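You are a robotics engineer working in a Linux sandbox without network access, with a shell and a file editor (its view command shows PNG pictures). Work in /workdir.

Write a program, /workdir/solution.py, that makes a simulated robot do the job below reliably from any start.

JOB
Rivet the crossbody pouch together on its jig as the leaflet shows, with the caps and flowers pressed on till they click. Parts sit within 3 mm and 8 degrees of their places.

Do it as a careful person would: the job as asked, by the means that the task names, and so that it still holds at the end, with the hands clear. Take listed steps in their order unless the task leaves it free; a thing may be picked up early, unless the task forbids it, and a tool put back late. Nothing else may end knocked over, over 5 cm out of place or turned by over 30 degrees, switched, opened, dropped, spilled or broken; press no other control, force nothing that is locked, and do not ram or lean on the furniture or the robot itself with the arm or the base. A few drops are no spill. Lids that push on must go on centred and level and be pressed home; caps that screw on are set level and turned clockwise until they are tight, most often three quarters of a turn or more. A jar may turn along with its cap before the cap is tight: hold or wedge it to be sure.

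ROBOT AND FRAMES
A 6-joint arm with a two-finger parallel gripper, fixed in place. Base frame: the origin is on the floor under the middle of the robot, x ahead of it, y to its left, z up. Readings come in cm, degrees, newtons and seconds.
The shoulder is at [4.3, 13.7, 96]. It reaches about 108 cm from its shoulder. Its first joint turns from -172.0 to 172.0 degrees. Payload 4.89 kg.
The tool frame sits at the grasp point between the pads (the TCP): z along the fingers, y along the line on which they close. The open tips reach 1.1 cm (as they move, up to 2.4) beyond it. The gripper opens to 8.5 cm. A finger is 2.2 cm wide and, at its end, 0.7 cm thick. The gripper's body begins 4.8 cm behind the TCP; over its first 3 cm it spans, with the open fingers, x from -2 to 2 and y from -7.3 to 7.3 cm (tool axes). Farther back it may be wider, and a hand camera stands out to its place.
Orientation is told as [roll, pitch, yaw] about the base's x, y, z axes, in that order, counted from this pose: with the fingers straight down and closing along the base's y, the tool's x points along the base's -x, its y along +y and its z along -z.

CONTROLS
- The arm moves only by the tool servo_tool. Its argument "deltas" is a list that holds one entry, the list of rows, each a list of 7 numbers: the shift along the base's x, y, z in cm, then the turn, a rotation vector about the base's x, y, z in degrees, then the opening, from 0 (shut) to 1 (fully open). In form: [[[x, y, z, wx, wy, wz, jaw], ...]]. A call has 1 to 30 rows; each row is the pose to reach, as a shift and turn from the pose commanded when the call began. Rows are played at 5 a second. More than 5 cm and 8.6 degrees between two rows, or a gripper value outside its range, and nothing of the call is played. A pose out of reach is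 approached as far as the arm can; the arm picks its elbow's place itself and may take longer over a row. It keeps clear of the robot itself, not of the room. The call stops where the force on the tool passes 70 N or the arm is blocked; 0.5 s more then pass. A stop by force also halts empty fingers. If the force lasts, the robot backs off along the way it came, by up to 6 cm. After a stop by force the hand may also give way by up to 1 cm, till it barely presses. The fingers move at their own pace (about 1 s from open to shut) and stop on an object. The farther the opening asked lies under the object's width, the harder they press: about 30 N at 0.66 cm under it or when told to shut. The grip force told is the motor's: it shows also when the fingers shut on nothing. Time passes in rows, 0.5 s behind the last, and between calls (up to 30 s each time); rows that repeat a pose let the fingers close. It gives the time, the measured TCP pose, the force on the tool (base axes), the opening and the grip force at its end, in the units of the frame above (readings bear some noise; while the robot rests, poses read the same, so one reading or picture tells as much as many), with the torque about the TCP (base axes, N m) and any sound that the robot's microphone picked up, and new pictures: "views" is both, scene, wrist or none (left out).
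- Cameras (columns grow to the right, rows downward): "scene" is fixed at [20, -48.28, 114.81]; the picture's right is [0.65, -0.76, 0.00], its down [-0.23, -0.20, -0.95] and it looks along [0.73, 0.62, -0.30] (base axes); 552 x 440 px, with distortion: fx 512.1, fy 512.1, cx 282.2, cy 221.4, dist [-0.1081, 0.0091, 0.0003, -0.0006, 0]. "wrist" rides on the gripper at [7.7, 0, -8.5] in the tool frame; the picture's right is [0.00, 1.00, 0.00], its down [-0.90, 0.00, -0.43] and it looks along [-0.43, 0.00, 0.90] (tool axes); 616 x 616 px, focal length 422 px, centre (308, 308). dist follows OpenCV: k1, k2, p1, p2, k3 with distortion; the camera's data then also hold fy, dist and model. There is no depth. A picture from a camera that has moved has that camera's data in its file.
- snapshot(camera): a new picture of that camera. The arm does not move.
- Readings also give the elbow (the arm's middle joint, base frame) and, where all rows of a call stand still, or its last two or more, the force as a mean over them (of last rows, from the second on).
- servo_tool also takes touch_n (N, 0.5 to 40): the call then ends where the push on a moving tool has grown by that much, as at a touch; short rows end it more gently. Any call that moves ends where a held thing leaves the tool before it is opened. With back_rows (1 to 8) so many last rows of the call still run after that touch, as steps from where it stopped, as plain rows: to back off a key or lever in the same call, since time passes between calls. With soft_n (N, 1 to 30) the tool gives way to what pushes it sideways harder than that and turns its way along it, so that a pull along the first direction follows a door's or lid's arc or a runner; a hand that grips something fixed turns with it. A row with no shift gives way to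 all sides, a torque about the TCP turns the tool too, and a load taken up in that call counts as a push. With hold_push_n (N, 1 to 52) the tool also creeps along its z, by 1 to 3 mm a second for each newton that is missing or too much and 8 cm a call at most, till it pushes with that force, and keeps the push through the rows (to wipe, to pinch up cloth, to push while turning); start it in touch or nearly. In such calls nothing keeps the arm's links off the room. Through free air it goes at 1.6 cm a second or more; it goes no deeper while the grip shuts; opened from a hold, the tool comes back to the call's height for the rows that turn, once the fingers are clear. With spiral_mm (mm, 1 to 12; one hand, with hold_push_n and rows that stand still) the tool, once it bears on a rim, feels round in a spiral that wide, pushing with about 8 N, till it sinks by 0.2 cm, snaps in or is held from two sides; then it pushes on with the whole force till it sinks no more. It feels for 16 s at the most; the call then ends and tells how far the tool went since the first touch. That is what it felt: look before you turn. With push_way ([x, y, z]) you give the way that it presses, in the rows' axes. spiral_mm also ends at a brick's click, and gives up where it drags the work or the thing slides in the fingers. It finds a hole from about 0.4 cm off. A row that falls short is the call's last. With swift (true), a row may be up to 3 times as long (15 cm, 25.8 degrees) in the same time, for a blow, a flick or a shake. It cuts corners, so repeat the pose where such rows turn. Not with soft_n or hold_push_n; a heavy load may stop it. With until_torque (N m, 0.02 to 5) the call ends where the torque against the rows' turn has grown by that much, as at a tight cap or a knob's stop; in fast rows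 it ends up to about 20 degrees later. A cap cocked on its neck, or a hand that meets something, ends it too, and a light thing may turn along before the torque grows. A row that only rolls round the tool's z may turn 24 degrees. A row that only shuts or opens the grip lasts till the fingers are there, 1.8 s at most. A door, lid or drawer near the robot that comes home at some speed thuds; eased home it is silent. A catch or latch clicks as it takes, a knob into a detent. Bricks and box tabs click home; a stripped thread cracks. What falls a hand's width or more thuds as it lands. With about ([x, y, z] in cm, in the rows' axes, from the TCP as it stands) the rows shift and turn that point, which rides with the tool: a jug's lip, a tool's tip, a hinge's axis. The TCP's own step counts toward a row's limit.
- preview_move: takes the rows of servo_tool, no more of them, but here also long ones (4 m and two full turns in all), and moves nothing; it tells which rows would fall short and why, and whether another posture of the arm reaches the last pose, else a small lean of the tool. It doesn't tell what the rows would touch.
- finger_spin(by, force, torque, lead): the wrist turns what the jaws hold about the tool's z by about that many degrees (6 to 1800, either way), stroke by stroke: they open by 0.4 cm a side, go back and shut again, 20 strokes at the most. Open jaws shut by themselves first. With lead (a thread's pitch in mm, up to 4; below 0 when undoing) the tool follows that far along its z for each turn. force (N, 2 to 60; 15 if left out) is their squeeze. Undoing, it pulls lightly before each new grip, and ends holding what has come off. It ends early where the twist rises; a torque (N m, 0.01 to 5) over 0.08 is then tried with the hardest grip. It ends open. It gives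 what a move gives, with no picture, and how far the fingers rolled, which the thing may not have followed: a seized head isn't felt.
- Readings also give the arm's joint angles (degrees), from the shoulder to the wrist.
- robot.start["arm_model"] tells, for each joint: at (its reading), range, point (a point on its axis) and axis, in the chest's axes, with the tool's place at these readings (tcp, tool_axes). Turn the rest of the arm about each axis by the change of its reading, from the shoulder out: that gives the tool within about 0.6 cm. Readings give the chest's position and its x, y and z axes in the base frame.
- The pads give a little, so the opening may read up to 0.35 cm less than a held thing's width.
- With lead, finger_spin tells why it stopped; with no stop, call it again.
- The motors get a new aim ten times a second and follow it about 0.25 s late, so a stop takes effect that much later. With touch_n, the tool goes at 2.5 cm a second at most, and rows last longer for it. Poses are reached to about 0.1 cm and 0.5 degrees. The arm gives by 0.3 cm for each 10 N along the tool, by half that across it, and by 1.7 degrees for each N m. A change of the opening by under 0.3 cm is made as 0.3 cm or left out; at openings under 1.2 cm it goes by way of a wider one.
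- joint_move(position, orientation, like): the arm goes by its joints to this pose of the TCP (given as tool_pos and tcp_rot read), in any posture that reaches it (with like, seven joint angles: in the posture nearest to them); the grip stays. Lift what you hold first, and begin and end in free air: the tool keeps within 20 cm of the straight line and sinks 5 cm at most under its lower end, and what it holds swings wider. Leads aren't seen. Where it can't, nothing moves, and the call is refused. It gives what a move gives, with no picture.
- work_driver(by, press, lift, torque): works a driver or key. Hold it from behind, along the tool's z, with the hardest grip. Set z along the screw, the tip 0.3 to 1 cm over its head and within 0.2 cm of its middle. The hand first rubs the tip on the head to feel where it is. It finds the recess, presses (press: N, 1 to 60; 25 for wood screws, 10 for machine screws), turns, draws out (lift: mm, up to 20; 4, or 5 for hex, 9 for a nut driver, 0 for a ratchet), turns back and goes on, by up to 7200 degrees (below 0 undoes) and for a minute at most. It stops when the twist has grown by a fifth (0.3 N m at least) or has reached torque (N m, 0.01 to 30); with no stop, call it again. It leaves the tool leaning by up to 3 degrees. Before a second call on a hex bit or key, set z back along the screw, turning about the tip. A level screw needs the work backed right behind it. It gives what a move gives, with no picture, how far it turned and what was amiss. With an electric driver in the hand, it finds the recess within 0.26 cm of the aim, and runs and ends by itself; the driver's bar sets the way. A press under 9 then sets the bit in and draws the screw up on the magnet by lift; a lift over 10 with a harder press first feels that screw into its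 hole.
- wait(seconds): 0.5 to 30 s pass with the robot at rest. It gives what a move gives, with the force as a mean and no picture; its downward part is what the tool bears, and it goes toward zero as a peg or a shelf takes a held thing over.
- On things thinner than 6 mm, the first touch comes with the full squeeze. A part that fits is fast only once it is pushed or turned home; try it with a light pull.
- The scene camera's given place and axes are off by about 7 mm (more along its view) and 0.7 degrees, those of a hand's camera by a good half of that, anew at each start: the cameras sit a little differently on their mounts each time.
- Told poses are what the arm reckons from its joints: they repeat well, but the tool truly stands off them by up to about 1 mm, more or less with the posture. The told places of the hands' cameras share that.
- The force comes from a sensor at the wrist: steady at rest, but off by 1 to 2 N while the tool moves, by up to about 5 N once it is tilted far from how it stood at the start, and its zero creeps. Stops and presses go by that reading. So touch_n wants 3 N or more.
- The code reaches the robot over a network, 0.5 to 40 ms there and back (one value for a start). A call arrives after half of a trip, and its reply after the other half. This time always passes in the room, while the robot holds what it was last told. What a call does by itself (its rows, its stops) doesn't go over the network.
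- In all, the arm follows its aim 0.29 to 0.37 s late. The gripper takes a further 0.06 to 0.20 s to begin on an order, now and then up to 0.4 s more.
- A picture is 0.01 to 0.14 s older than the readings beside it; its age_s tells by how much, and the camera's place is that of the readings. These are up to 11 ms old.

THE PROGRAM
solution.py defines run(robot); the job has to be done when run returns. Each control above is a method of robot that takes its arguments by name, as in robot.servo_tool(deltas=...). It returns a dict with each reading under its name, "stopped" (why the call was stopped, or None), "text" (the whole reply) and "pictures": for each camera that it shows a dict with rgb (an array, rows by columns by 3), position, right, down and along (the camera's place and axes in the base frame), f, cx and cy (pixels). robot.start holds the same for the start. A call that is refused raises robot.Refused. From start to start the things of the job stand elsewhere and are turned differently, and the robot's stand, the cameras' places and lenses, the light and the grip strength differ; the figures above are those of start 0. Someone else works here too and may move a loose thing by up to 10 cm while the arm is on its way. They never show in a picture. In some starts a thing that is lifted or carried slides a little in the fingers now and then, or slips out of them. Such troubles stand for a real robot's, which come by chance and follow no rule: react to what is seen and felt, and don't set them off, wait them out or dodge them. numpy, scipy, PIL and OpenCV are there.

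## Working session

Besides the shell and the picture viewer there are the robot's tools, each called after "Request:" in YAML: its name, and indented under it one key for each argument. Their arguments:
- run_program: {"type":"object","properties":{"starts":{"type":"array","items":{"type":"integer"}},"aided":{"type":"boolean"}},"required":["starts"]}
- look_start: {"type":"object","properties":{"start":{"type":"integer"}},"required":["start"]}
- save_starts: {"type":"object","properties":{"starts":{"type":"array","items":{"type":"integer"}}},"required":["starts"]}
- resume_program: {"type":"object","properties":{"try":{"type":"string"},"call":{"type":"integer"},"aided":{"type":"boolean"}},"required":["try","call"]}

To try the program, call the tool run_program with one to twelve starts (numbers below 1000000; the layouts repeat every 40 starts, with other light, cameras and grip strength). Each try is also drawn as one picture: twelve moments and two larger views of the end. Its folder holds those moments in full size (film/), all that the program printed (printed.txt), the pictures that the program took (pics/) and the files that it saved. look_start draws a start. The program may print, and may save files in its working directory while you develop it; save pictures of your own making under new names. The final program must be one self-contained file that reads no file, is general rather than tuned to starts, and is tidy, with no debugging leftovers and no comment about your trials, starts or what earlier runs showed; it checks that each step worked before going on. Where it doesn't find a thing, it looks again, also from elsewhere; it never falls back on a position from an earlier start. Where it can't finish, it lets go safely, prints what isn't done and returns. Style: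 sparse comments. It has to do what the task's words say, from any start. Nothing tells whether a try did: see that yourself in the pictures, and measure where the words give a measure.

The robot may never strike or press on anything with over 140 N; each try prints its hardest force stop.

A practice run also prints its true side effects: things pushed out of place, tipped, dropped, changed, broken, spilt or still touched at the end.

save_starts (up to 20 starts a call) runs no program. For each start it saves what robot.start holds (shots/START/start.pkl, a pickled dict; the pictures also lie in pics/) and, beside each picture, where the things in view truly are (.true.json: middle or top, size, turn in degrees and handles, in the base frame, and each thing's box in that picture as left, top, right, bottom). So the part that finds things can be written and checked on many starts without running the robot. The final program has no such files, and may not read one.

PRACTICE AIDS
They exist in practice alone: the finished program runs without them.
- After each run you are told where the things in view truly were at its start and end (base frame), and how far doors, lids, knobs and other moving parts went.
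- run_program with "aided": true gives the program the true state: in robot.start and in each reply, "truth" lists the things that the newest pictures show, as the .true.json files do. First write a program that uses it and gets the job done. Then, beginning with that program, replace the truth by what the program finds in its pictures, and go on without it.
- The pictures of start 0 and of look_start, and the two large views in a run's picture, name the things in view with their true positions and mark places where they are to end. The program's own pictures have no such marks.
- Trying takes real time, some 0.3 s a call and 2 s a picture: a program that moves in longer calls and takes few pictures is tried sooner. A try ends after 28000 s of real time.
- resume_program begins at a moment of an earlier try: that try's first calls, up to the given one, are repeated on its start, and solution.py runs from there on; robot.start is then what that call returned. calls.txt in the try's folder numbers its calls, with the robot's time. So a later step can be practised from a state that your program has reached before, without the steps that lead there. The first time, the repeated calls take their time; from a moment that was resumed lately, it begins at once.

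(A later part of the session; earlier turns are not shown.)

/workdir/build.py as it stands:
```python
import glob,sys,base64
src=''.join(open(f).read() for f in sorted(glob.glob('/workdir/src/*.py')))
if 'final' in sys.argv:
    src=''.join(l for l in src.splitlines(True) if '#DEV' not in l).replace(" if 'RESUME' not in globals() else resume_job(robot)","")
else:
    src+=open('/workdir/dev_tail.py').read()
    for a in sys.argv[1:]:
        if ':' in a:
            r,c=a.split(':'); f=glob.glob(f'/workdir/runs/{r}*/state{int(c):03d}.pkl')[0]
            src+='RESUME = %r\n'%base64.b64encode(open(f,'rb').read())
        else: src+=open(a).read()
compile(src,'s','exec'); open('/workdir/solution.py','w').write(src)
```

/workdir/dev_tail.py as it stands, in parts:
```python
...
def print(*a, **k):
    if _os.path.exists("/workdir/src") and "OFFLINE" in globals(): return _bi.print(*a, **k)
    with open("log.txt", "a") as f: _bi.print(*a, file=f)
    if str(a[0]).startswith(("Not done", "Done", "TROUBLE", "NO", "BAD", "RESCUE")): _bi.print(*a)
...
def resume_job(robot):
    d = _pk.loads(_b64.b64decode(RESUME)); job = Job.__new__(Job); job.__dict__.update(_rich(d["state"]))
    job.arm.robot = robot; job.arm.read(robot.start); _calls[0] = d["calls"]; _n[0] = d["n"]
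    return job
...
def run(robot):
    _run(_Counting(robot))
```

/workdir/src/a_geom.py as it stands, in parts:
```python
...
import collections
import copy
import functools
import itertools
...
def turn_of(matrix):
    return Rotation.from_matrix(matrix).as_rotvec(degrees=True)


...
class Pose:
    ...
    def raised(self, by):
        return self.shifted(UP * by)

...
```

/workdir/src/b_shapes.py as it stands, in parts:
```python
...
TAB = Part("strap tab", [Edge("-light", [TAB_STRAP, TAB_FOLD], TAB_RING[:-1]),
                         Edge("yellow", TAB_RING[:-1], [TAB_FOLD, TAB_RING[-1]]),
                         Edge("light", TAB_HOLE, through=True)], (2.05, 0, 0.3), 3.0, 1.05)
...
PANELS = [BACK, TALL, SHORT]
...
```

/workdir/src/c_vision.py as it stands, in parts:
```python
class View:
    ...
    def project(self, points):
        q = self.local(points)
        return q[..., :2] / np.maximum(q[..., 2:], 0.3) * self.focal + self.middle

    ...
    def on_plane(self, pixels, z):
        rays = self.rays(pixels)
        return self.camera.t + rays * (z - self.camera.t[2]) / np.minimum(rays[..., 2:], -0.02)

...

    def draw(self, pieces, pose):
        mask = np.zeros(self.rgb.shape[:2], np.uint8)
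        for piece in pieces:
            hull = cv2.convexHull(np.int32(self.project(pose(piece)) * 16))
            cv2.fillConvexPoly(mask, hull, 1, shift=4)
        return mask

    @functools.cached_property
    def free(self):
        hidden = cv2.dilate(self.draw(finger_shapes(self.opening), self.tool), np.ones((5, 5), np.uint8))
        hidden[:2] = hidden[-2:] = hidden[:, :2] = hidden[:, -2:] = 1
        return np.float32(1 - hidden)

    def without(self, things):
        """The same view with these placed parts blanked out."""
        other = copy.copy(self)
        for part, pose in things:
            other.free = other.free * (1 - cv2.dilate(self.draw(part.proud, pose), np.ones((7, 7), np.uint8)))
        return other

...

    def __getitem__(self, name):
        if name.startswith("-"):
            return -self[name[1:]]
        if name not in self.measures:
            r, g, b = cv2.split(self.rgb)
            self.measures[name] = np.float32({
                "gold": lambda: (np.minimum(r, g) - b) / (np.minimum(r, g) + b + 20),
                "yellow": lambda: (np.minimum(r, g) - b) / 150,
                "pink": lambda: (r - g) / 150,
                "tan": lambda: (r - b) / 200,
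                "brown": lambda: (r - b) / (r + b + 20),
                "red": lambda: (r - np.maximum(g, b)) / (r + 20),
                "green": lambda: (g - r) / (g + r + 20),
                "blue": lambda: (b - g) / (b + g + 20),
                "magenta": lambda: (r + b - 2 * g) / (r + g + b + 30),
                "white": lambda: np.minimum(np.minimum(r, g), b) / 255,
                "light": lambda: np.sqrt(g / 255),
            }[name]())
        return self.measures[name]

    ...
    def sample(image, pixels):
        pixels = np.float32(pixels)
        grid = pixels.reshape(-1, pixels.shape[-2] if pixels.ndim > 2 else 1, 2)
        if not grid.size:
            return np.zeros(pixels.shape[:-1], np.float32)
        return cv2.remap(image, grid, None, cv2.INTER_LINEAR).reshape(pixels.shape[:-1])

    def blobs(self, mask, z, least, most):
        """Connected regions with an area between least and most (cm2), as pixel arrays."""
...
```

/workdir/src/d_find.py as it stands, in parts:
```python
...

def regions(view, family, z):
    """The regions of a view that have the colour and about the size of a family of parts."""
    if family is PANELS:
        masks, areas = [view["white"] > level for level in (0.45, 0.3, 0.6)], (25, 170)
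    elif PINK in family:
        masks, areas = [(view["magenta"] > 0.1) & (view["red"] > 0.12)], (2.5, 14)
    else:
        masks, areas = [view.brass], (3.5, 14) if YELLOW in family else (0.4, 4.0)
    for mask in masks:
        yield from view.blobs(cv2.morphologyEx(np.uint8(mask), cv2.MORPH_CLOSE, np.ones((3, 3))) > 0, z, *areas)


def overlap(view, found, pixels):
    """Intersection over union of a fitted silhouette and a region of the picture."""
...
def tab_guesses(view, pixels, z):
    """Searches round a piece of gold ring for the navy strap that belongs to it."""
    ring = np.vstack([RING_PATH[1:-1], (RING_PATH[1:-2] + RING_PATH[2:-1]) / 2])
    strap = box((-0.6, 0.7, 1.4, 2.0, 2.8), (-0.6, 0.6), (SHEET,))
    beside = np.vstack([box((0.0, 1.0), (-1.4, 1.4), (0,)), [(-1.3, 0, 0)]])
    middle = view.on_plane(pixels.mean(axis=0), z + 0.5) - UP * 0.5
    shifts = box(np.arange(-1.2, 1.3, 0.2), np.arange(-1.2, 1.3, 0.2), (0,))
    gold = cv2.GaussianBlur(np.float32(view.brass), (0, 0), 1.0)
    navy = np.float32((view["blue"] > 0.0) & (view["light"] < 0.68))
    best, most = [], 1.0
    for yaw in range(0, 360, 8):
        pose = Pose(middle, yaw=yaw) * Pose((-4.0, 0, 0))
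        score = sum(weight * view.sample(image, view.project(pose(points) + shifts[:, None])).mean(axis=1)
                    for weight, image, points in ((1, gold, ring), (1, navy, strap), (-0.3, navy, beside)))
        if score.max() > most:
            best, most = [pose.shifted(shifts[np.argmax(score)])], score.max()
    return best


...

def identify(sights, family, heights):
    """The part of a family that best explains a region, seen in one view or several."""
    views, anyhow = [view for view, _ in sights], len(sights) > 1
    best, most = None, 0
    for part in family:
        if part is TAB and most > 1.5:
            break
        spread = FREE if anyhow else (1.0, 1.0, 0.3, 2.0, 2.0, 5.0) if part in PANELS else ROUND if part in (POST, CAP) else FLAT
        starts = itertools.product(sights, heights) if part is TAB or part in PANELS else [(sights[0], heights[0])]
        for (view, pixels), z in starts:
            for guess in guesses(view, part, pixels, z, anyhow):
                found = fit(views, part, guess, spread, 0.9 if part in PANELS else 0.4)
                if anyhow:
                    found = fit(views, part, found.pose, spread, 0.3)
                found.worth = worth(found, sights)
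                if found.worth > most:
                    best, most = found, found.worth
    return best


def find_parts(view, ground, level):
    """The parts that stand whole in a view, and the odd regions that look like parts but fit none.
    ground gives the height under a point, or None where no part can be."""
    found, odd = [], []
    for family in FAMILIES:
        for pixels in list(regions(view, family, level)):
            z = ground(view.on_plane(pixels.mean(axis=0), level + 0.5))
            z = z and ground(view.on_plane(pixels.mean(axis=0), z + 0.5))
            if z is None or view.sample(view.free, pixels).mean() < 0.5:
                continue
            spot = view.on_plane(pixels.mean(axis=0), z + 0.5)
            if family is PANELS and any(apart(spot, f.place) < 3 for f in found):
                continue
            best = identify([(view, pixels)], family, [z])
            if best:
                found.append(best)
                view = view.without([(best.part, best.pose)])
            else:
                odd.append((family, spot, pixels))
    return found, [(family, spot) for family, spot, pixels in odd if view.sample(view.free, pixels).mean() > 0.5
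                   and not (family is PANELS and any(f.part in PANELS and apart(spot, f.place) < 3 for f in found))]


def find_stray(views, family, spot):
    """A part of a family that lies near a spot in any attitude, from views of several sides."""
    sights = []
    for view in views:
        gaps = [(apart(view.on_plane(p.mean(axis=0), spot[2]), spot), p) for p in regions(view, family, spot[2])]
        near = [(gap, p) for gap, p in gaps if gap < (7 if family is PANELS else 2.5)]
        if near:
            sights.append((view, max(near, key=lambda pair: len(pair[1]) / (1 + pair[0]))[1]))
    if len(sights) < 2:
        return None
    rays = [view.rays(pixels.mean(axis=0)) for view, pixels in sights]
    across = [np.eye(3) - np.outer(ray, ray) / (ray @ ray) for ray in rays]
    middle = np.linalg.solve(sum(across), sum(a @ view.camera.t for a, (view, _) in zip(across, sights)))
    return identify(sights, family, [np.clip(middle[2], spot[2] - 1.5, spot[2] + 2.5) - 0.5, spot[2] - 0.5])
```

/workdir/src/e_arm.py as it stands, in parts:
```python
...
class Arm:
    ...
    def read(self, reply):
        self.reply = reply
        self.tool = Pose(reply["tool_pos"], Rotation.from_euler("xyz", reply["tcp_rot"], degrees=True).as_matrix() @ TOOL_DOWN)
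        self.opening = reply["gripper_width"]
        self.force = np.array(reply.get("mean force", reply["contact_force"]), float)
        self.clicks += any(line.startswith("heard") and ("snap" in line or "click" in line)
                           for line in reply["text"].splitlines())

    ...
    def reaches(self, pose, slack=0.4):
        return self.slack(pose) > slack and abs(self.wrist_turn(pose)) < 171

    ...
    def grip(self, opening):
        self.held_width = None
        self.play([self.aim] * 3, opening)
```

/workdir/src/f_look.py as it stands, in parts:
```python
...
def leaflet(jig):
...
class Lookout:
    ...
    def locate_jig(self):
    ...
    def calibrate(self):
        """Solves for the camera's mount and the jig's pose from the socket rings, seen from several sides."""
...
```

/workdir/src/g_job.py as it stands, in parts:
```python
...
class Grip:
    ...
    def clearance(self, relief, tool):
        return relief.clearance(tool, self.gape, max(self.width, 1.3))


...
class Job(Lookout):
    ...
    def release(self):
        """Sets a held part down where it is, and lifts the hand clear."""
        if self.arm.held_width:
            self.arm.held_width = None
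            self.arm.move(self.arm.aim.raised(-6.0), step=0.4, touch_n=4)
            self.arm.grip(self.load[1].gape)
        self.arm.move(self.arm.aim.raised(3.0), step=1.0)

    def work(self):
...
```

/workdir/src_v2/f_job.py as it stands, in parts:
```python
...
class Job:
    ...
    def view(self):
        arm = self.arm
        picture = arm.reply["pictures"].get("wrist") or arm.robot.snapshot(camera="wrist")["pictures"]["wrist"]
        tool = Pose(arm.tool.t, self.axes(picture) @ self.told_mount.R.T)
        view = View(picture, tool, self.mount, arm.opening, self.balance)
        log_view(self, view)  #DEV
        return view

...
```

```bash
cd /workdir && cat src/f_look.py
```

```text
LEAN = 18.0
CARRY = 2.3


class Step:
    """A part and its seat on the jig. Over the seat, it meets its mate at the height entry and comes
    to rest at the height rest. The mark is a part that shows where the seat truly is."""

    def __init__(self, name, part, seat, entry, rest=0.0, mark=None, mark_at=None):
        self.name, self.part, self.seat, self.entry, self.rest = name, part, seat, entry, rest
        self.mark, self.mark_at = mark, mark_at
        self.done = False


def leaflet(jig):
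    posts = [jig * Pose(socket - UP * SOCKET_DEPTH) for socket in SOCKETS]
    tip = POST.height - SOCKET_DEPTH
    for n, post in enumerate(posts, 1):
        yield Step(f"post {n}", POST, post, SOCKET_DEPTH, 0.0, RING, post.raised(SOCKET_DEPTH))
    for layer, part in enumerate(PANELS):
        yield Step(part.name, part, jig.raised(layer * SHEET), tip - layer * SHEET)
    for name, socket, post, yaw in zip(("left tab", "right tab"), SOCKETS, posts, (90, -90)):
        yield Step(name, TAB, jig * Pose(socket + UP * 2 * SHEET, yaw=yaw), tip - 2 * SHEET, 0.05, POST_TIP, post)
    for n, (socket, post) in enumerate(zip(SOCKETS, posts), 1):
        yield Step(f"cap {n}", CAP, jig * Pose(socket + UP * CAP_SEAT), tip - CAP_SEAT, 0.15, POST_TIP, post)
    pocket = jig.raised(2 * SHEET)
    for part, stud in STUDS.items():
        yield Step(part.name, part, pocket * Pose(stud), STUD_HEIGHT, 0.17, POCKET_FACE, pocket)


class Lookout:
    """Finds the jig, the trays and the loose parts with the wrist camera."""

    def __init__(self, robot):
        self.arm = Arm(robot)
        picture = robot.start["pictures"]["wrist"]
        self.told_mount = self.mount = self.arm.tool.inverse() * Pose(picture["position"], self.axes(picture))
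        self.balance = np.ones(3)
        self.jig = None
        self.trays = {}
        self.loose = []
        self.steps = []

    @property
    def seated(self):
        return [(step.part, step.seat) for step in self.steps if step.done]

    @property
    def mat_level(self):
        return self.jig.t[2] - MAT_UNDER_JIG

    @staticmethod
    def axes(picture):
        return Rotation.from_matrix(np.c_[picture["right"], picture["down"], picture["along"]]).as_matrix()

    def view(self):
        arm = self.arm
        picture = arm.reply["pictures"].get("wrist") or arm.robot.snapshot(camera="wrist")["pictures"]["wrist"]
        tool = Pose(arm.tool.t, self.axes(picture) @ self.told_mount.R.T)
        view = View(picture, tool, self.mount, arm.opening, self.balance)
        log_view(self, view)  #DEV
        return view

    def travel(self, *way, hang=0.3, step=4.0, **options):
        """Rises clear of the work, passes over the given poses and comes down at the last."""
        def clear(pose):
            tip = pose([[x, 0, tip_reach(1.3)] for x in (-PAD_HALF, PAD_HALF)])[:, 2].min()
            return pose.raised(max(0.0, self.jig.t[2] + CARRY + hang - tip))

        if not self.arm.move(*map(clear, (self.arm.aim, *way)), way[-1], step=step, **options):
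            raise Trouble("the arm was stopped on its way")

    def look_at(self, point, height, yaw=0.0, lean=15.0, slope=30.0):
        """A view of a point from height above it, along a line that slopes this far from plumb."""
        R = leaning(yaw, lean)
        camera = point + turn([0, 0, yaw]) @ [-height * np.tan(np.radians(slope)), 0, height]
        self.travel(self.arm.drawn_in(Pose(camera - R @ self.mount.t, R), 0.8), opening=FULL_OPENING, look=True)
        return self.view()

    def locate_jig(self):
        arm = self.arm
        level = max(arm.tool.t[2], arm.base[2] + 8)
        for ahead, left in ((62, 15), (62, -10), (62, 40), (48, 15), (48, -20), (48, 45), (62, 5), (62, 28)):
            arm.move(Pose([arm.base[0] + ahead, left, level], leaning(0, 12)), opening=FULL_OPENING, look=True)
            self.jig = find_jig(self.view())
            if self.jig and self.calibrate():
                return
        raise Unfinished("the jig was not found")

    def calibrate(self):
        """Solves for the camera's mount and the jig's pose from the socket rings, seen from several sides."""
        sights = []
        for u, height, yaw, lean, slope in ((6.5, 17, 0, 12, 30), (5, 16, 65, 14, 33), (5, 16, -65, 14, 33),
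                                            (6.5, 13, 0, 32, 48), (5, 14, 0, 0, 20)):
            view = self.look_at(self.jig([u, 0, 0]), height, yaw, lean, slope)
            if not sights:
                plate = view.project(self.jig(box(np.arange(2, 12), np.arange(-2.5, 3), (0,))))
                grey = np.array([np.median(view.sample(c, plate)) for c in cv2.split(view.rgb)])
                self.balance = grey.mean() / grey
                view = self.view()
            for pixel in find_rings(view, self.jig.t[2]):
                gaps = [apart(self.jig(s), view.on_plane(pixel, self.jig.t[2])) for s in SOCKETS]
                if min(gaps) < 1.9:
                    sights.append((view, SOCKETS[np.argmin(gaps)], pixel))
        if len(sights) < 14:
            return False

        def solved(x):
            return self.told_mount * Pose(x[:3], turn(x[3:6])), Pose(x[6:9], yaw=x[9])

        def misses(x):
            mount, jig = solved(x)
            for view, _, _ in sights:
                view.camera = view.tool * mount
            gaps = [(view.on_plane(pixel, jig.t[2]) - jig(socket))[:2] for view, socket, pixel in sights]
            return np.r_[np.concatenate(gaps), 0.02 * x[:6]]

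        result = least_squares(misses, np.r_[np.zeros(6), self.jig.t, self.jig.yaw], loss="soft_l1", f_scale=0.03)
        print("calib", len(sights), result.x, result.fun.std(), self.balance)  #DEV
        if np.median(np.abs(result.fun)) > 0.05:
            return False
        self.mount, self.jig = solved(result.x)
        return True

    def relief(self, things):
        solids = [tray(solid) for tray in self.trays.values() for solid in TRAY_SOLIDS]
        return Relief(self.jig, solids + [pose(piece) for part, pose in things for piece in part.pieces])

    @property
    def things(self):
        return self.seated + [(f.part, f.pose) for f in self.loose]

    def note(self, view):
        """Updates what lies loose from a view. Returns the odd spots in it."""
        relief = self.relief([(part, pose) for part, pose in self.seated if part in PANELS])

        def ground(spot):
            u, v, _ = self.jig.inverse()(spot)
            return float(np.sort(relief(spot + circle(0.7, 0, n=8)))[2]) if -16 < u < 21.5 and abs(v) < 58 else None

        def in_view(f):
            return view.sample(view.free, view.project(f.pose(np.vstack(f.part.pieces)))).min() > 0.99

        view = view.without(self.seated + [(f.part, f.pose) for f in self.loose if f.examined])
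        found, odd = find_parts(view, ground, self.mat_level)
        found = [f for f in found if any(step.part is f.part and not step.done for step in self.steps)
                 and not any(g.examined and g.part is f.part and apart(f.place, g.place) < 1 for g in self.loose)]
        self.loose = found + [f for f in self.loose if f.examined or not in_view(f)
                              and not any(g.part is f.part and apart(f.place, g.place) < 1 for g in found)]
        print("note", f"v{_n[0]}", [(f.part.name[:1] + f.part.name.split()[1][:2], *np.round(self.jig.inverse()(f.place)[:2], 1).tolist()) for f in found], "odd", [(fam[0].name, *np.round(self.jig.inverse()(s)[:2], 1).tolist()) for fam, s in odd])  #DEV
        return odd

    def survey(self, side):
        """Looks over the tray on one side of the jig and measures where it stands."""
        middle = self.trays[side].t if side in self.trays else self.jig([1, 29 * side, -1])
        for _ in range(3):
            view = self.look_at(middle, 22, slope=38)
            mats = [view.on_plane(p, self.mat_level) for p in view.blobs(view["green"] > 0.04, self.mat_level, 20, 1000)]
            mats = [spots for spots in mats if self.jig.inverse()(spots.mean(axis=0))[1] * side > 10]
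            if not mats:
                break
            centre, size, angle = cv2.minAreaRect(np.float32(np.vstack(mats)[:, :2]))
            middle = np.array([*centre, self.mat_level])
            if np.abs(np.sort(size) - MAT_SIZE).max() < 0.6:
                self.trays[side] = Pose(middle, yaw=wrap(angle + 90 * (size[0] > size[1]), 180)) * Pose((-0.08, 0, 0))
                break
            print("NOTRAY", size)  #DEV
            if side in self.trays:
                break
        return self.note(view)

    def examine(self, family, spot):
        """Looks at a spot from three sides, to tell what lies there and how."""
        big = family is PANELS
        self.loose = [f for f in self.loose if f.part not in family or apart(f.place, spot) > (3 if big else 1)]
        views = [self.look_at(spot, 20 if big else 12, yaw, LEAN, 40).without(self.things) for yaw in (0, 55, -55)]
        found = find_stray(views, [part for part in family if any(s.part is part and not s.done for s in self.steps)] if not big else family, spot)
        if found and any(step.part is found.part and not step.done for step in self.steps):
            if found.pose.slant < 3.5 and not big:
                found.pose = Pose(found.pose.t, yaw=found.pose.yaw)
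            found.examined = True
            self.loose = [f for f in self.loose if f.part is not found.part or apart(f.place, found.place) > 1] + [found]
        print("EXAMINED", f"v{_n[0]}", family[0].name, self.jig.inverse()(spot), found and (found.part.name, self.jig.inverse()(found.pose.t), round(found.pose.slant), round(found.pose.yaw), round(found.worth, 2)))  #DEV

    def look_again(self, part, spot):
        """After a mishap with a part, finds out what has changed round a spot."""
        before = list(self.loose)
        odd = self.note(self.look_at(np.r_[spot[:2], self.jig.t[2]], 24 if part in PANELS else 18, slope=36))
        moved = [(family_of(f.part), f.place) for f in self.loose
                 if not any(g.part is f.part and apart(f.place, g.place) < 0.3 for g in before)]
        for family, place in sorted(moved + odd, key=lambda pair: apart(pair[1], spot))[:5]:
            known = any(f.examined and f.part in family and apart(f.place, place) < max(f.part.radius, 1) for f in self.loose)
            if apart(place, spot) < 13 and not known and (family is not PANELS or part in PANELS):
                self.examine(family, place)

    def find(self, part, near):
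        """The loose part of a kind that is nearest to a point; looks farther afield while none is known."""
        home = 1 if part in (BACK, TALL) else -1
        places = [home, (7, 0), (-4, 13), (9, 18), (-4, 36), (9, 38), -home, (-4, -4), (9, -16), (-4, -18), (3, 48), home]
        dismissed = []
        while not any(f.part is part for f in self.loose):
            if not places:
                raise Unfinished(f"no {part.name} could be found")
            place = places.pop(0)
            odd = self.survey(place) if place in (1, -1) else self.note(self.look_at(self.jig([place[0], place[1] * home, -1]), 20, slope=36))
            for family, spot in odd:
                if part in family and not any(f.part is part for f in self.loose) and all(apart(spot, s) > 1.5 for s in dismissed):
                    dismissed.append(spot)
                    self.examine(family, spot)
        return min((f for f in self.loose if f.part is part), key=lambda f: apart(f.place, near) - 100 * f.examined)
```

```bash
cd /workdir && cat src/g_job.py
```

```text
PROBES = np.vstack([np.zeros(3), circle(0.11, 0, n=6)[[3, 0, 2, 5, 4, 1]], circle(0.21, 0, n=10)[[5, 0, 6, 1, 4, 9, 7, 2, 3, 8]]])
AROUND = (0, 30, -30, 60, -60, 90, -90, 120, -120, 150, -150, 180)


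class Grip:
    """How the pads take a part: their lowest corner stands low over its foot and back from the
    point. They open to gape and shut on width, with the tool at one of the headings."""

    def __init__(self, point, low, back, width, gape, headings=AROUND):
        self.point, self.low, self.back = np.array([*point, 0.0]), low, back
        self.width, self.gape, self.headings = width, gape, headings

    def tool(self, pose, yaw, lean):
        R, side = leaning(yaw, lean), np.sign(lean)
        corner = self.point + UP * self.low - turn([0, 0, yaw]) @ [side * self.back, 0, 0]
        return pose * Pose(corner - R @ [side * PAD_HALF, 0, tip_reach(self.width)], R)

    def clearance(self, relief, tool):
        return relief.clearance(tool, self.gape, max(self.width, 1.3))


GRIPS = {POST: Grip((0, 0), 0.45, 0.5, 0.48, 2.0), CAP: Grip((0, 0), 0.13, 0.45, 1.18, 2.3),
         TAB: Grip((2.85, 0), 0.28, 0.45, 1.05, 1.45, (90, -90)),
         **{part: Grip((0, 0), 0.25, 0.6, 2.0, 3.8, (0, 60, -60, 120, -120, 180)) for part in STUDS},
         **{part: Grip(part.centre[:2], 0.33, 0.45, 1.58, 3.0) for part in PANELS}}
BY_RING = Grip((3.3, 0), 0.15, 0.45, 2.85, 3.7, (0, 180))
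LYING = Grip((0, 0), 0.11, 0.35, 1.18, 2.3, (0, 180))
RIGHTING = Grip((0, 0), 0.11, 0.0, 1.18, 2.3)
WAIST = 0.58


class Job(Lookout):
    def __init__(self, robot):
        super().__init__(robot)
        self.lead = np.array([-0.06, 0.0, 0.0])
        self.load = None
        self.unsure = False

    def plan(self, found, seat):
        """The tool pose that takes a part so that it can go straight to its seat, leaning no more
        than the reach needs, and the part's pose as it is taken."""
        part, grip, arm = found.part, GRIPS[found.part], self.arm
        if found.pose.slant > (12 if part in PANELS else 3.5):
            return None
        poses = [found.pose]
        if part in (POST, CAP, *STUDS):
            nearest = seat.yaw + (wrap(found.pose.yaw - seat.yaw, 60) if part in STUDS else 0)
            poses = [Pose(found.pose.t, yaw=nearest + yaw) for yaw in grip.headings]
        yaws = (0, 12, 24, -12, -24, 45, -45) if part in PANELS else (0,)
        relief = self.relief(self.things)
        for slack, lean, yaw in itertools.product((0.9, 0.4, 0.1), np.arange(LEAN, 48, 2.0), yaws):
            place = grip.tool(seat, self.jig.yaw - seat.yaw + yaw, lean)
            for pose in poses if arm.reaches(place.raised(3), slack) and arm.reaches(place, slack) else ():
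                pick = pose * seat.inverse() * place
                if all(arm.reaches(pick.raised(up), slack) for up in (0, 3)) and grip.clearance(relief, pick) > 0.02:
                    print("plan", part.name, slack, lean, yaw, round(pose.yaw), round(grip.clearance(relief, pick), 2))  #DEV
                    return pick, pose
        return None

    def pinch(self, part, grip, pick, pose):
        """Comes down from above, shuts the fingers and lifts. The part's pose in the tool's frame is kept."""
        arm = self.arm
        self.load = part, grip, pick.inverse() * pose
        arm.move(pick.raised(1.0), pick, step=0.5, touch_n=6)
        if arm.tool.t[2] > pick.t[2] + 0.15:
            grip.low += 0  #DEV
            raise Trouble("something is in the fingers' way")
        arm.grip(0.0)
        held = arm.tool.inverse() * pose
        held.t[1] -= held(grip.point)[1]
        self.load = part, grip, held
        print("grip", part.name, arm.opening, arm.reply["grasp_force"], arm.tool.t - pick.t, arm.force, arm.reply["joint angles"][3])  #DEV
        if abs(arm.opening - grip.width) > 0.3:
            arm.grip(grip.gape)
            raise Trouble(f"the fingers missed the {part.name}")
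        arm.held_width = arm.opening
        arm.move(arm.aim.raised(1.6), step=0.6)
        if part in PANELS and pose.slant > 1.5:
            lifted = arm.aim.raised(min(0.25 * pose.slant, 4))
            arm.move(lifted, lifted.turned(turn([0, 0, pose.yaw]) @ pose.R.T, (lifted * held)(grip.point)), step=1.0)

    def take(self, found, seat):
        """Picks up a part so that it can be seated. Where that can't be done, moves it to a better place."""
        part, grip = found.part, GRIPS[found.part]
        plan = self.plan(found, seat)
        if not plan or part is BACK and self.over_jig(found):
            self.rescue(found)
            return False
        self.load = part, grip, plan[0].inverse() * plan[1]
        self.travel(plan[0].raised(3.0), opening=grip.gape, look=True)
        spread = ROUND if part in (POST, CAP) else (0.5, 0.5, 0.05, 0.5, 0.5, 3) if part in PANELS else FLAT
        close = fit(self.view().without(self.things), part, found.pose, spread, 0.5)
        log_fit("close", close, found.pose)  #DEV
        plan = self.seen_well(close) and self.plan(close, seat)
        if not plan:
            raise Trouble(f"the {part.name} is not where it was")
        if np.linalg.norm(turn_of(plan[0].R @ self.arm.aim.R.T)) > 8 or apart(plan[0].t, self.arm.aim.t) > 0.5:
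            self.arm.move(plan[0].raised(3.0))
        self.pinch(part, grip, *plan)
        return True

    @staticmethod
    def seen_well(found):
        return found.shares[1] > 0.55 and found.share > 0.3 if found.part is TAB else found.share > 0.65

    def over_jig(self, found):
        return found.part in PANELS and abs(self.jig.inverse()(found.place)[1]) < 11.5

    def rescues(self, found):
        """Ways to take a part that lies awkwardly: grip, its frame, tool heading and lean, and the
        turn that stands it up."""
        part, pose = found.part, found.pose
        if pose.slant > 50 and part in (POST, CAP):
            frame = Pose(pose(UP * (0.18 if part is POST else 0.38)) - UP * WAIST, yaw=heading(-pose.R[:, 2]))
            for yaw in (0,) if pose.slant < 150 else AROUND:
                if abs(wrap(frame.yaw + yaw - self.jig.yaw)) < 100:
                    yield RIGHTING, frame * Pose(yaw=yaw), 180, -52, min(pose.slant, 97)
            for lean, yaw in itertools.product((LEAN, -LEAN, 30, -30), LYING.headings if pose.slant < 150 else AROUND):
                yield LYING, frame, yaw, lean, 0
            return
        frame = pose if part is TAB or part in PANELS else Pose(found.place - part.middle, yaw=pose.yaw)
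        for lean, grip in itertools.product((LEAN, 28, 38, 46), [GRIPS[part]] + [BY_RING] * (part is TAB)):
            for yaw in sorted(grip.headings, key=lambda h: abs(wrap(h + frame.yaw - self.jig.yaw))):
                if lean == LEAN or abs(wrap(yaw + frame.yaw - self.jig.yaw)) < 60:
                    yield grip, frame, yaw, lean, 0

    def rescue(self, found):
        arm, part, relief = self.arm, found.part, self.relief(self.things)
        for up, (grip, frame, yaw, lean, flip) in itertools.product((0.0, 0.15, 0.3), self.rescues(found)):
            pick = grip.tool(frame, yaw, lean).raised(up)
            if arm.reaches(pick, 0.1) and arm.reaches(pick.raised(3), 0.1) and grip.clearance(relief, pick) > 0.02:
                put = self.parking(part, grip, pick.inverse() * frame, flip)
                if put:
                    print("RESCUE", part.name, grip.width, up, yaw, lean, flip, "to", self.jig.inverse()(put.t))  #DEV
                    self.load = part, grip, pick.inverse() * frame
                    self.travel(pick.raised(3.0), opening=grip.gape)
                    self.pinch(part, grip, pick, frame)
                    self.park(put)
                    return
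        raise Unfinished(f"a {part.name} lies where the fingers cannot take it")

    def parking(self, part, grip, held, flip=0):
        """The tool pose that sets a held part down on a free place in a tray."""
        relief, here = self.relief(self.things), (self.arm.tool * held).t
        corners = np.vstack(part.pieces)[:, :2]
        margin = 0.3 if part in PANELS else 1.5 if part is TAB else 2.5
        footprint = box(*(np.linspace(a - margin, b + margin, 16) for a, b in zip(corners.min(0), corners.max(0))), (0,))
        facing = 90 - heading(held.inverse().R[:, 1])
        yaws = (0,) if part in PANELS else (-90, 90, 0, 180) if part is TAB else (
            (-60, 60, -90, 90) if grip is LYING else [facing + yaw for yaw in AROUND])
        for yaw in yaws:
            options = []
            for tray in self.trays.values() or [self.jig * Pose((-2, -26, -MAT_UNDER_JIG))]:
                rest = tray * Pose(yaw=yaw) * Pose(-part.middle * [1, 1, 0])
                shifts = box(np.arange(-7, 6, 0.4), np.arange(-11, 11.1, 0.8), (0,))
                bumps = np.mean(np.abs(relief(rest(footprint) + (shifts @ tray.R.T)[:, None]) - self.mat_level), axis=1)
                costs = 2000 * bumps + 2 * shifts[:, 0] + np.linalg.norm(rest.t + shifts @ tray.R.T - here, axis=1)
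                options.append((costs.min(), rest.shifted(tray.R @ shifts[np.argmin(costs)])))
            rest = min(options, key=lambda option: option[0])[1]
            put = rest.turned(turn(rest.R[:, 1] * flip), rest(UP * WAIST)) * held.inverse()
            put = put.raised(max(0.0, 0.08 - grip.clearance(relief, put)))
            if self.arm.reaches(put, 0.1) and self.arm.reaches(put.raised(3), 0.1):
                return put
        return None

    def park(self, put):
        part, grip, held = self.load
        self.travel(put.raised(0.8), hang=grip.low + 0.4, step=2.5)
        self.arm.move(put.raised(0.03), step=0.25, touch_n=4)
        self.let_go()
        self.look_again(part, (put * held)(part.middle))

    def let_go(self):
        part, grip, _ = self.load
        self.arm.grip(3.45 if part in STUDS else min(grip.width + 0.7, grip.gape))
        self.arm.move(self.arm.aim.raised(2.5), step=0.8, look=True)

    def carry(self, step):
        """Carries the held part over its seat. Returns its pose in the tool's frame and the seat, as seen there."""
        part, grip, held = self.load
        way = [(step.seat * held.inverse()).raised(step.entry + 0.7)]
        u, v, z = self.jig.inverse()(self.arm.aim.t)
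        if part not in PANELS and abs(v) > 12:
            way.insert(0, Pose(self.jig([np.clip(u, -1, 9), 9 * np.sign(v), z]), way[0].R))
        self.travel(*way, hang=grip.low, step=2.5, look=True)
        view = self.view()
        expected = view.tool * held
        spread = (0.15, 0.1, 0.08, 1.0, 1.0, 2.0) if part in PANELS else (0.15, 0.04, 0.03, 0.5, 1.0, 1.0)
        shape = part.squashed(view.opening / 2.95) if part in STUDS else part
        found = fit(view, shape, expected, spread, 0.35, turn([0, 0, heading(view.tool.R[:, 1]) - 90]))
        log_fit("hand", found, expected)  #DEV
        slid = np.linalg.norm(found.place - expected(part.middle)) > 0.25 or found.pose.slant > 4
        if max(found.shares[:2]) < 0.35 or slid and part not in PANELS:
            raise Trouble(f"the {part.name} has slid in the fingers")
        self.load = part, grip, view.tool.inverse() * found.pose
        return self.load[2], self.true_seat(view.without([(shape, found.pose)]), step)

    def true_seat(self, view, step):
        if step.mark:
            spread = (0.15, 0.15, 0.01, 0.02, 0.02, 1 if step.mark is POCKET_FACE else 0.02)
            found = fit(view, step.mark, step.mark_at, spread, 0.25)
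            log_fit("mark", found, step.mark_at)  #DEV
            seat = found.pose * step.mark_at.inverse() * step.seat
            if found.share > 0.6 and found.counts[0] > 10 and apart(seat.t, step.seat.t) < 0.3:
                return seat
        return step.seat

    def lower(self, step, held, seat):
        """Lowers the held part onto its seat, feeling about while something is in its way."""
        arm, part = self.arm, step.part
        depth, blocked_at = max(step.entry - 0.45, step.rest), 0.0
        for offset in PROBES:
            goal = (seat * held.inverse()).shifted(offset + self.lead * (part is POST))
            start = goal.raised(step.entry + 0.2)
            arm.move(start, step=0.4)
            arm.settle(start, held(part.holes), 0.07 if part in PANELS else 0.045)
            miss = arm.tool.t - goal.t  #DEV
            arm.move(arm.aim.raised(depth - step.entry - 0.25), step=0.15)
            print("  probe", offset, miss, arm.tool.t - goal.t, turn_of(arm.tool.R @ goal.R.T), arm.force)  #DEV
            height = arm.tool.t[2] - goal.t[2]
            if part in STUDS or height < max(depth + 0.12, blocked_at - 0.17):
                if depth > step.rest:
                    arm.move(arm.aim.raised(step.rest - depth + 0.05), step=0.2, touch_n=7)
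                    print("  laid", arm.tool.t - goal.t, turn_of(arm.tool.R @ goal.R.T), arm.force)  #DEV
                if part is POST and not self.unsure:
                    self.lead = self.lead + 0.3 * offset
                return
            blocked_at = max(blocked_at, height)
        arm.move(start, step=0.4)
        raise Trouble(f"the {step.name} will not go in")

    def push(self, limit):
        """Pushes down, harder by degrees, until a click is heard or the force passes limit."""
        arm = self.arm
        start, clicks = arm.aim, arm.clicks
        way = turn([0, 0, arm.bearing(start)]) @ [-0.08, 0, -1]  # the arm gives outward under the load
        for depth in (1.1, 1.5, 1.9, 2.4):
            if arm.clicks > clicks or arm.force[2] > limit:
                break
            arm.move(start.shifted(way * depth), step=0.2)
            print("  push", depth, arm.tool.t - start.t, arm.force)  #DEV
        arm.move(start, step=0.4)
        return arm.clicks > clicks

    def press(self, part, pose):
        """Presses a part home with the shut fingertips."""
        arm, top = self.arm, pose([0, 0, part.height])
        for lean in range(0, 40, 6):
            R = leaning(self.jig.yaw, lean)
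            goal = Pose(top - R @ [PAD_HALF * (lean > 0), 0, tip_reach(0)], R)
            if arm.reaches(goal.raised(1.0)):
                break
        self.travel(goal.raised(1.0), opening=0.0)
        arm.settle(goal.raised(1.0), np.zeros((1, 3)), 0.08)
        arm.move(goal, step=0.3)
        print("  tips", lean, arm.tool.t - goal.t, arm.force)  #DEV
        clicked = self.push(27)
        arm.move(arm.aim.raised(2.0), step=0.8)
        return clicked

    def sitting(self, view, part, seat):
        """The pose of a part that is seen to sit on its seat, or None."""
        spread = {POST: (0.2, 0.2, 0.02, 8, 8, 0.1), CAP: (0.2, 0.2, 0.05, 3, 3, 0.1)}.get(part, (0.2, 0.2, 0.1, 2, 2, 4))
        found = fit(view, part, seat, spread, 0.3)
        log_fit("after", found, seat)  #DEV
        off = found.pose.t - seat.t
        sits = (self.seen_well(found) and np.hypot(*off[:2]) < 0.25 and abs(off[2]) < 0.18
                and found.pose.slant < (1.3 if part in PANELS else 6.5) and abs(wrap(found.pose.yaw - seat.yaw)) < 5.5)
        if not sits: print("BAD", f"v{_n[0]}", part.name, off, found.pose.slant, wrap(found.pose.yaw - seat.yaw), found.shares[:2])  #DEV
        return found.pose if sits else None

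    def confirm(self, part, seat, view):
        return self.sitting(view, part, seat) or self.sitting(self.look_at(seat(part.middle), 18 if part in PANELS else 11, slope=40), part, seat)

    def audit(self):
        """Makes sure that the posts and tabs that nothing holds yet are still in place."""
        done = [step.part for step in self.steps if step.done]
        open_steps = [s for s in self.steps if s.done and (s.part is POST and BACK not in done or s.part is TAB and done.count(CAP) < 2)]
        self.unsure = False
        if open_steps:
            view = self.look_at(np.mean([s.seat.t for s in open_steps], axis=0), 15, slope=36)
            for step in open_steps:
                if not self.confirm(step.part, step.seat, view):
                    step.done = False
                    self.look_again(step.part, step.seat.t)

    def attempt(self, step):
        part = step.part
        found = self.find(part, step.seat.t)
        under = found.place + 0.7 * (found.pose(np.vstack(part.pieces)) - found.place)
        relief = self.relief([(f.part, f.pose) for f in self.loose if f is not found and f.part in PANELS])
        if not found.examined and np.abs(relief(under) - self.mat_level).max() > 0.05:
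            self.examine(family_of(part), found.place)
            return
        self.loose.remove(found)
        if not self.take(found, step.seat):
            return
        held, seat = self.carry(step)
        self.lower(step, held, seat)
        snaps = part is CAP or part in STUDS
        step.done = part is CAP and self.push(17)
        self.let_go()
        pose = step.done or self.confirm(part, seat.raised(step.rest * snaps), self.view())
        step.done = bool(step.done or pose and (not snaps or self.press(part, pose)))
        if not step.done:
            self.unsure = True
            self.look_again(part, seat(part.middle))

    def recover(self):
        """Sets down what the fingers hold, or looks for what they have lost."""
        self.unsure = True
        if self.load:
            part, grip, held = self.load
            put = self.arm.held_width and self.parking(part, grip, held)
            if put:
                self.park(put)
            else:
                spot = (self.arm.tool * held)(part.middle)
                self.release()
                self.look_again(part, spot)

    def release(self):
        """Sets a held part down where it is, and lifts the hand clear."""
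        if self.arm.held_width:
            self.arm.held_width = None
            self.arm.move(self.arm.aim.raised(-6.0), step=0.4, touch_n=4)
            self.arm.grip(self.load[1].gape)
        self.arm.move(self.arm.aim.raised(3.0), step=1.0)

    def work(self):
        if not self.jig:  #DEV
            self.locate_jig(); self.steps = list(leaflet(self.jig))  #DEV
        attempts, trouble = collections.Counter(), False
        while not all(step.done for step in self.steps):
            step = next(step for step in self.steps if not step.done)
            attempts[step] += 1
            if attempts[step] > 16:
                raise Unfinished(f"the {step.name} would not go into its place")
            if not trouble: log_state(self)  #DEV
            try:
                if trouble:
                    self.recover()
                trouble, self.load = False, None
                if self.unsure and not any(self.over_jig(f) for f in self.loose):
                    self.audit()
                else:
                    self.attempt(step)
                    self.unsure |= step.done and step in (self.steps[5], self.steps[10])
            except Trouble as reason:
                print("TROUBLE", step.name, reason, f"v{_n[0]}", self.jig.inverse()(self.arm.tool.t), self.arm.opening)  #DEV
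                trouble = True
        self.look_at(self.jig([8, 0, 0]), 17)


def run(robot):
    job = Job(robot) if 'RESUME' not in globals() else resume_job(robot)
    try:
        job.work()
    except Unfinished as reason:
        print("Not done:", reason)
```

```bash
cd /workdir && python - <<'E'
import re
p='src/d_find.py'; s=open(p).read()
s=s.replace("view.sample(view.free, pixels).mean() < 0.5","view.free[pixels[:, 1], pixels[:, 0]].mean() < 0.5")
s=s.replace("""    return found, [(family, spot) for family, spot, pixels in odd if view.sample(view.free, pixels).mean() > 0.5
""","""    return found, [(family, spot) for family, spot, pixels in odd if view.free[pixels[:, 1], pixels[:, 0]].mean() > 0.5
""")
open(p,'w').write(s)
E
python build.py; cat /tmp/t1.py; cat off.py; time python /tmp/t1.py
```

```text
exec(open('/workdir/off.py').read())
import time
for run,n in (('020_start3',8),('020_start3',38),('020_start12',8),('020_start6',55),('020_start6',64),('020_start3',65),('019_start9',40)):
    v=lv(run,n); j=v.job; j.look_at=lambda *a,**k:v; t=time.time()
    if n in (8,38): j.survey(-1 if n==8 else 1); print({k:(j.jig.inverse()(t.t),t.yaw) for k,t in j.trays.items()})
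    else: j.note(v)
    print(round(time.time()-t,1),len(j.loose))
import pickle,glob,sys
OFFLINE=True
src=''.join(open(f).read() for f in sorted(glob.glob('/workdir/src/**.py')))
exec(src+open('/workdir/dev_tail.py').read())
np.set_printoptions(precision=3,suppress=True,linewidth=170)
def load(p): return pickle.load(open(p,'rb'))
def axes_of(pc):
    u,_,v=np.linalg.svd(np.c_[pc['right'],pc['down'],pc['along']]); return u@v
M0=np.c_[[0,1,0],[-.9028,0,-.4305],[-.4305,0,.9028]]; u,_,v=np.linalg.svd(M0); M0=u@v
def tool_of(pc): return Pose(pc['tool_pos'],axes_of(pc)@M0.T)
def mount_of(x): return Pose(np.array([7.7,0,-8.5])+x[:3],M0@turn(x[3:6]))
def overlay(view,items,centre=None,h=60,n=480,fingers=False):
    uv=view.middle if centre is None else view.project(centre); k=n/(2*h)
    M=np.array([[-k,0,n/2+k*uv[0]],[0,-k,n/2+k*uv[1]]])
    im=cv2.warpAffine(np.uint8(np.clip(view.picture['rgb'],0,255)),M,(n,n),flags=cv2.INTER_CUBIC)
    for edges,pose in items:
        for e in edges:
            P,N=outline(view,pose,e)
            for q in view.project(pose(P))@M[:,:2].T+M[:,2]: cv2.circle(im,(int(q[0]*8),int(q[1]*8)),5,(255,0,255) if e.measure!='magenta' else (0,255,255),-1,cv2.LINE_AA,3)
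    if fingers:
        for p in finger_shapes(view.opening):
            q=hull_of(view,view.tool,p)[1]@M[:,:2].T+M[:,2]; cv2.polylines(im,[np.int32(q*8)],True,(0,255,0),1,cv2.LINE_AA,3)
    return im
def sheet(T,cols,path='/tmp/a.png'):
    while len(T)%cols: T.append(np.zeros_like(T[0]))
    cv2.imwrite(path,np.vstack([np.hstack(T[i:i+cols]) for i in range(0,len(T),cols)])[:,:,::-1])
def lv(run,n):
    d=load(glob.glob(f'/workdir/runs/{run}*/v{n:03d}.pkl')[0] if glob.glob(f'/workdir/runs/{run}*/v{n:03d}.pkl') else glob.glob(f'/workdir/runs/{run}*/**/v{n:03d}.pkl',recursive=True)[0])
    pic=dict(d['pic']); pic['rgb']=cv2.imdecode(d['png'],cv2.IMREAD_UNCHANGED)
    v=View(pic,Pose(*d['tool']),Pose(*d['mount']),d['opening'],d['balance'])
    j=Job.__new__(Job); j.jig=d['jig'] and Pose(*d['jig']); P={p.name:p for p in (POST,CAP,TAB,YELLOW,PINK,BACK,TALL,SHORT)}
    j.loose=[]; j.trays={}; j.mount=Pose(*d['mount']); j.steps=list(leaflet(j.jig)) if j.jig else []
    for s_ in j.steps[:len(d['seated'])]: s_.done=True
    if 'state' in d: j.__dict__.update(_rich(d['state']))
    v.job=j
    return v
def whole(v,items=(),n=616): return overlay(v,items,None,308,n)
note v0 [('spo', 4.4, -34.6), ('pfl', 9.6, -16.3), ('yfl', 9.4, -22.3), ('sta', -6.4, -37.2), ('sta', -6.2, -30.2), ('rpo', -6.9, -23.3), ('rpo', -6.8, -19.1), ('rpo', -6.6, -14.9), ('rpo', -2.7, -23.4), ('rpo', -2.6, -19.3), ('rpo', -2.4, -15.1), ('rca', 1.5, -23.6), ('rca', 1.6, -19.4), ('rca', 1.8, -15.2), ('rca', 5.7, -23.7), ('rca', 5.8, -19.6), ('rca', 6.0, -15.4)] odd [('back panel', 5.2, -46.9), ('back panel', 9.1, -7.6), ('back panel', -13.9, -27.4), ('back panel', 8.7, -7.7), ('back panel', 16.1, -54.1)]
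{-1: (array([  0.59, -26.96,  -0.88]), -2.0713729858398438)}
0.6 17
note v0 [('bpa', 0.9, 33.9), ('tpo', 0.7, 19.9)] odd [('back panel', -11.1, 37.4), ('back panel', 6.5, 8.7), ('back panel', 8.2, 22.1), ('back panel', 12.6, 51.4), ('back panel', 6.5, 9.0), ('back panel', 16.8, 4.9)]
{1: (array([ 1.112, 26.896, -0.88 ]), -1.29071044921875)}
0.2 2
note v0 [('spo', 6.3, -36.3), ('pfl', 10.5, -17.7), ('yfl', 10.6, -23.7), ('rpo', -5.8, -17.2), ('rpo', -5.7, -25.6), ('rpo', -5.8, -21.4), ('sta', -4.6, -32.5), ('sta', -4.4, -39.5), ('rpo', -1.6, -17.1), ('rpo', -1.5, -25.5), ('rpo', -1.6, -21.3), ('rca', 2.7, -25.4), ('rca', 2.7, -21.2), ('rca', 2.6, -17.0), ('rca', 6.9, -25.4), ('rca', 6.9, -21.2), ('rca', 6.8, -17.0)] odd [('back panel', 9.4, -7.6), ('back panel', 0.4, -45.9), ('back panel', 3.0, -37.0), ('back panel', 9.7, -7.5)]
{-1: (array([  2.056, -28.859,  -0.88 ]), 1.1176731586456299)}
0.6 17
note v0 [] odd [('back panel', 4.8, 0.8), ('back panel', 8.3, 6.1), ('back panel', 4.9, 0.8), ('back panel', 4.6, 1.9), ('rivet post', 10.4, 7.1)]
0.2 0
note v0 [('pfl', 9.4, -17.4), ('rca', 5.6, -16.8)] odd [('back panel', 0.2, 2.5), ('back panel', 3.5, -0.0), ('back panel', 12.9, -4.2), ('back panel', 3.5, -0.0), ('back panel', 1.2, 6.9), ('back panel', 3.5, 0.1), ('rivet post', 10.0, 7.1)]
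0.5 2
note v0 [('pfl', 10.2, -16.3), ('rca', 2.1, -15.4), ('rca', 4.3, -7.2), ('rca', 6.3, -19.8), ('rca', 6.5, -15.4), ('rca', 10.3, -21.8)] odd [('back panel', 0.3, -5.1), ('back panel', 3.3, -0.2), ('back panel', 3.3, -0.2), ('back panel', 10.7, 8.1), ('back panel', 3.3, -0.2), ('rivet post', 14.4, 11.6)]
0.5 6
note v0 [] odd [('back panel', 1.7, 24.7), ('back panel', 2.0, 24.6), ('back panel', 5.2, 31.2), ('back panel', 14.9, 14.1), ('back panel', 1.5, 24.8)]
0.5 0
real	0m3.845s
user	0m3.946s
sys	0m0.155s
```

```bash
cd /workdir && python - <<'E'
def sub(p,a,b):
    s=open(p).read(); assert s.count(a)==1,(p,a,s.count(a)); open(p,'w').write(s.replace(a,b))
f='src/f_look.py'; g='src/g_job.py'; d='src/d_find.py'
sub(f,"""            if self.jig and self.calibrate():
                return
""","""            if self.jig and self.calibrate():
                self.steps = list(leaflet(self.jig))
                return
""")
sub(f,"""    def relief(self, things):""","""    def wanted(self, part):
        return any(step.part is part and not step.done for step in self.steps)

    def relief(self, things):""")
sub(f,"""        found = [f for f in found if any(step.part is f.part and not step.done for step in self.steps)
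                 and not any(""","""        found = [f for f in found if self.wanted(f.part)
                 and not any(""")
sub(f,"""        found = find_stray(views, [part for part in family if any(s.part is part and not s.done for s in self.steps)] if not big else family, spot)
        if found and any(step.part is found.part and not step.done for step in self.steps):
""","""        found = find_stray(views, family, list(filter(self.wanted, family)), spot)
        if found:
""")
sub(d,"def find_stray(views, family, spot):\n    \"\"\"A part of a family that lies","def find_stray(views, family, parts, spot):\n    \"\"\"One of these parts of a family that lies")
sub(d,"    return identify(sights, family, [np.clip","    return identify(sights, parts, [np.clip")
sub(d,"""def identify(sights, family, heights):
    \"\"\"The part of a family that best""","""def identify(sights, parts, heights):
    \"\"\"The part that best""")
sub(d,"    for part in family:\n        if part is TAB and most","    for part in parts:\n        if part is TAB and most")
sub(d,"""    for mask in masks:
        yield from view.blobs(cv2.morphologyEx(np.uint8(mask), cv2.MORPH_CLOSE, np.ones((3, 3))) > 0, z, *areas)
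""","""    for mask in masks:
        for pixels in view.blobs(cv2.morphologyEx(np.uint8(mask), cv2.MORPH_CLOSE, np.ones((3, 3))) > 0, z, *areas):
            if family is not PANELS or navy_share(view, pixels, z) > 0.35:
                yield pixels
""")
sub(d,"def regions(view, family, z):",'''def navy_share(view, pixels, z):
    """How much of the ground just outside a region is navy, as a panel's border is."""
    corners = view.on_plane(cv2.convexHull(np.int32(pixels))[:, 0], z)
    middle = (corners.min(axis=0) + corners.max(axis=0)) / 2
    lengths = np.linalg.norm(np.roll(corners, -1, axis=0) - corners, axis=1)
    border = np.vstack([np.linspace(a, b, 1 + int(4 * n)) for a, b, n in zip(corners, np.roll(corners, -1, axis=0), lengths)])
    border += 0.5 * (border - middle) / np.linalg.norm(border - middle, axis=1)[:, None]
    return view.sample(view.navy, view.project(border)).mean()


def regions(view, family, z):''')
sub(d,"""    navy = np.float32((view["blue"] > 0.0) & (view["light"] < 0.68))
""","")
sub(d,"((1, gold, ring), (1, navy, strap), (-0.3, navy, beside))","((1, gold, ring), (1, view.navy, strap), (-0.3, view.navy, beside))")
sub('src/c_vision.py',"""    def __getitem__(self, name):""","""    @functools.cached_property
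    def navy(self):
        return np.float32((self["blue"] > 0.0) & (self["light"] < 0.68))

    def __getitem__(self, name):""")
sub(g,"""        self.load = None
        self.unsure = False
""","""        self.load = None
        self.unsure = False
        self.barred = []

    def can_pick(self, grip, pick, relief, slack):
        return (all(self.arm.reaches(pick.raised(up), slack) for up in (0, 3)) and grip.clearance(relief, pick) > 0.02
                and not any(np.linalg.norm(pick.t - p.t) < 0.4 and np.linalg.norm(turn_of(pick.R @ p.R.T)) < 9 for p in self.barred))
""")
sub(g,"if all(arm.reaches(pick.raised(up), slack) for up in (0, 3)) and grip.clearance(relief, pick) > 0.02:","if self.can_pick(grip, pick, relief, slack):")
sub(g,"if arm.reaches(pick, 0.1) and arm.reaches(pick.raised(3), 0.1) and grip.clearance(relief, pick) > 0.02:","if self.can_pick(grip, pick, relief, 0.1):")
sub(g,"        arm, part, relief = self.arm, found.part, self.relief(self.things)\n","        part, relief = found.part, self.relief(self.things)\n")
sub(g,"            grip.low += 0  #DEV\n","            self.barred.append(pick)\n")
sub(g,"""        if not self.jig:  #DEV
            self.locate_jig(); self.steps = list(leaflet(self.jig))  #DEV
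""","""        self.locate_jig()
""")
s=open(g).read()
s=s[:s.index("def run(robot):")]+'''def run(robot):
    job = Job(robot) if 'RESUME' not in globals() else resume_job(robot)
    try:
        job.work()
    except Exception as reason:
        import traceback; print("NO", traceback.format_exc()[-700:]) if not isinstance(reason, Unfinished) else 0  #DEV
        left = [step.name for step in job.steps if not step.done] if job.steps else ["the whole job"]
        print(f"Not done: {', '.join(left) or 'the last look'} ({reason}).")
        with contextlib.suppress(robot.Refused):
            job.release()
    else:
        print("Done: the pouch is riveted together.")
'''
open(g,'w').write(s)
sub('src/a_geom.py',"import copy\n","import contextlib\nimport copy\n")
sub('dev_tail.py',"job.arm.robot = robot; job.arm.read","Job.locate_jig = lambda self: None; job.arm.robot = robot; job.arm.read")
sub('off.py',"j.loose=[]; j.trays={};","j.loose=[]; j.barred=[]; j.trays={};")
E
python build.py; time python /tmp/t1.py
```

```text
note v0 [('spo', 4.4, -34.6), ('pfl', 9.6, -16.3), ('yfl', 9.4, -22.3), ('sta', -6.4, -37.2), ('sta', -6.2, -30.2), ('rpo', -6.9, -23.3), ('rpo', -6.8, -19.1), ('rpo', -6.6, -14.9), ('rpo', -2.7, -23.4), ('rpo', -2.6, -19.3), ('rpo', -2.4, -15.1), ('rca', 1.5, -23.6), ('rca', 1.6, -19.4), ('rca', 1.8, -15.2), ('rca', 5.7, -23.7), ('rca', 5.8, -19.6), ('rca', 6.0, -15.4)] odd []
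{-1: (array([  0.59, -26.96,  -0.88]), -2.0713729858398438)}
0.4 17
note v0 [('bpa', 0.9, 33.9), ('tpo', 0.7, 19.9)] odd []
{1: (array([ 1.112, 26.896, -0.88 ]), -1.29071044921875)}
0.2 2
note v0 [('spo', 6.3, -36.3), ('pfl', 10.5, -17.7), ('yfl', 10.6, -23.7), ('rpo', -5.8, -17.2), ('rpo', -5.7, -25.6), ('rpo', -5.8, -21.4), ('sta', -4.6, -32.5), ('sta', -4.4, -39.5), ('rpo', -1.6, -17.1), ('rpo', -1.5, -25.5), ('rpo', -1.6, -21.3), ('rca', 2.7, -25.4), ('rca', 2.7, -21.2), ('rca', 2.6, -17.0), ('rca', 6.9, -25.4), ('rca', 6.9, -21.2), ('rca', 6.8, -17.0)] odd []
{-1: (array([  2.056, -28.859,  -0.88 ]), 1.1176731586456299)}
0.4 17
note v0 [] odd [('back panel', 4.8, 0.8), ('back panel', 4.9, 0.8), ('rivet post', 10.4, 7.1)]
0.1 0
note v0 [('pfl', 9.4, -17.4), ('rca', 5.6, -16.8)] odd [('back panel', 3.5, -0.0), ('back panel', 3.5, -0.0), ('back panel', 3.5, 0.1), ('rivet post', 10.0, 7.1)]
0.3 2
note v0 [('pfl', 10.2, -16.3), ('rca', 2.1, -15.4), ('rca', 4.3, -7.2), ('rca', 6.3, -19.8), ('rca', 6.5, -15.4), ('rca', 10.3, -21.8)] odd [('back panel', 3.3, -0.2), ('back panel', 3.3, -0.2), ('back panel', 3.3, -0.2), ('rivet post', 14.4, 11.6)]
0.4 6
note v0 [] odd [('back panel', 1.7, 24.7), ('back panel', 2.0, 24.6), ('back panel', 1.5, 24.8)]
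0.3 0
real	0m2.827s
user	0m2.930s
sys	0m0.140s
```

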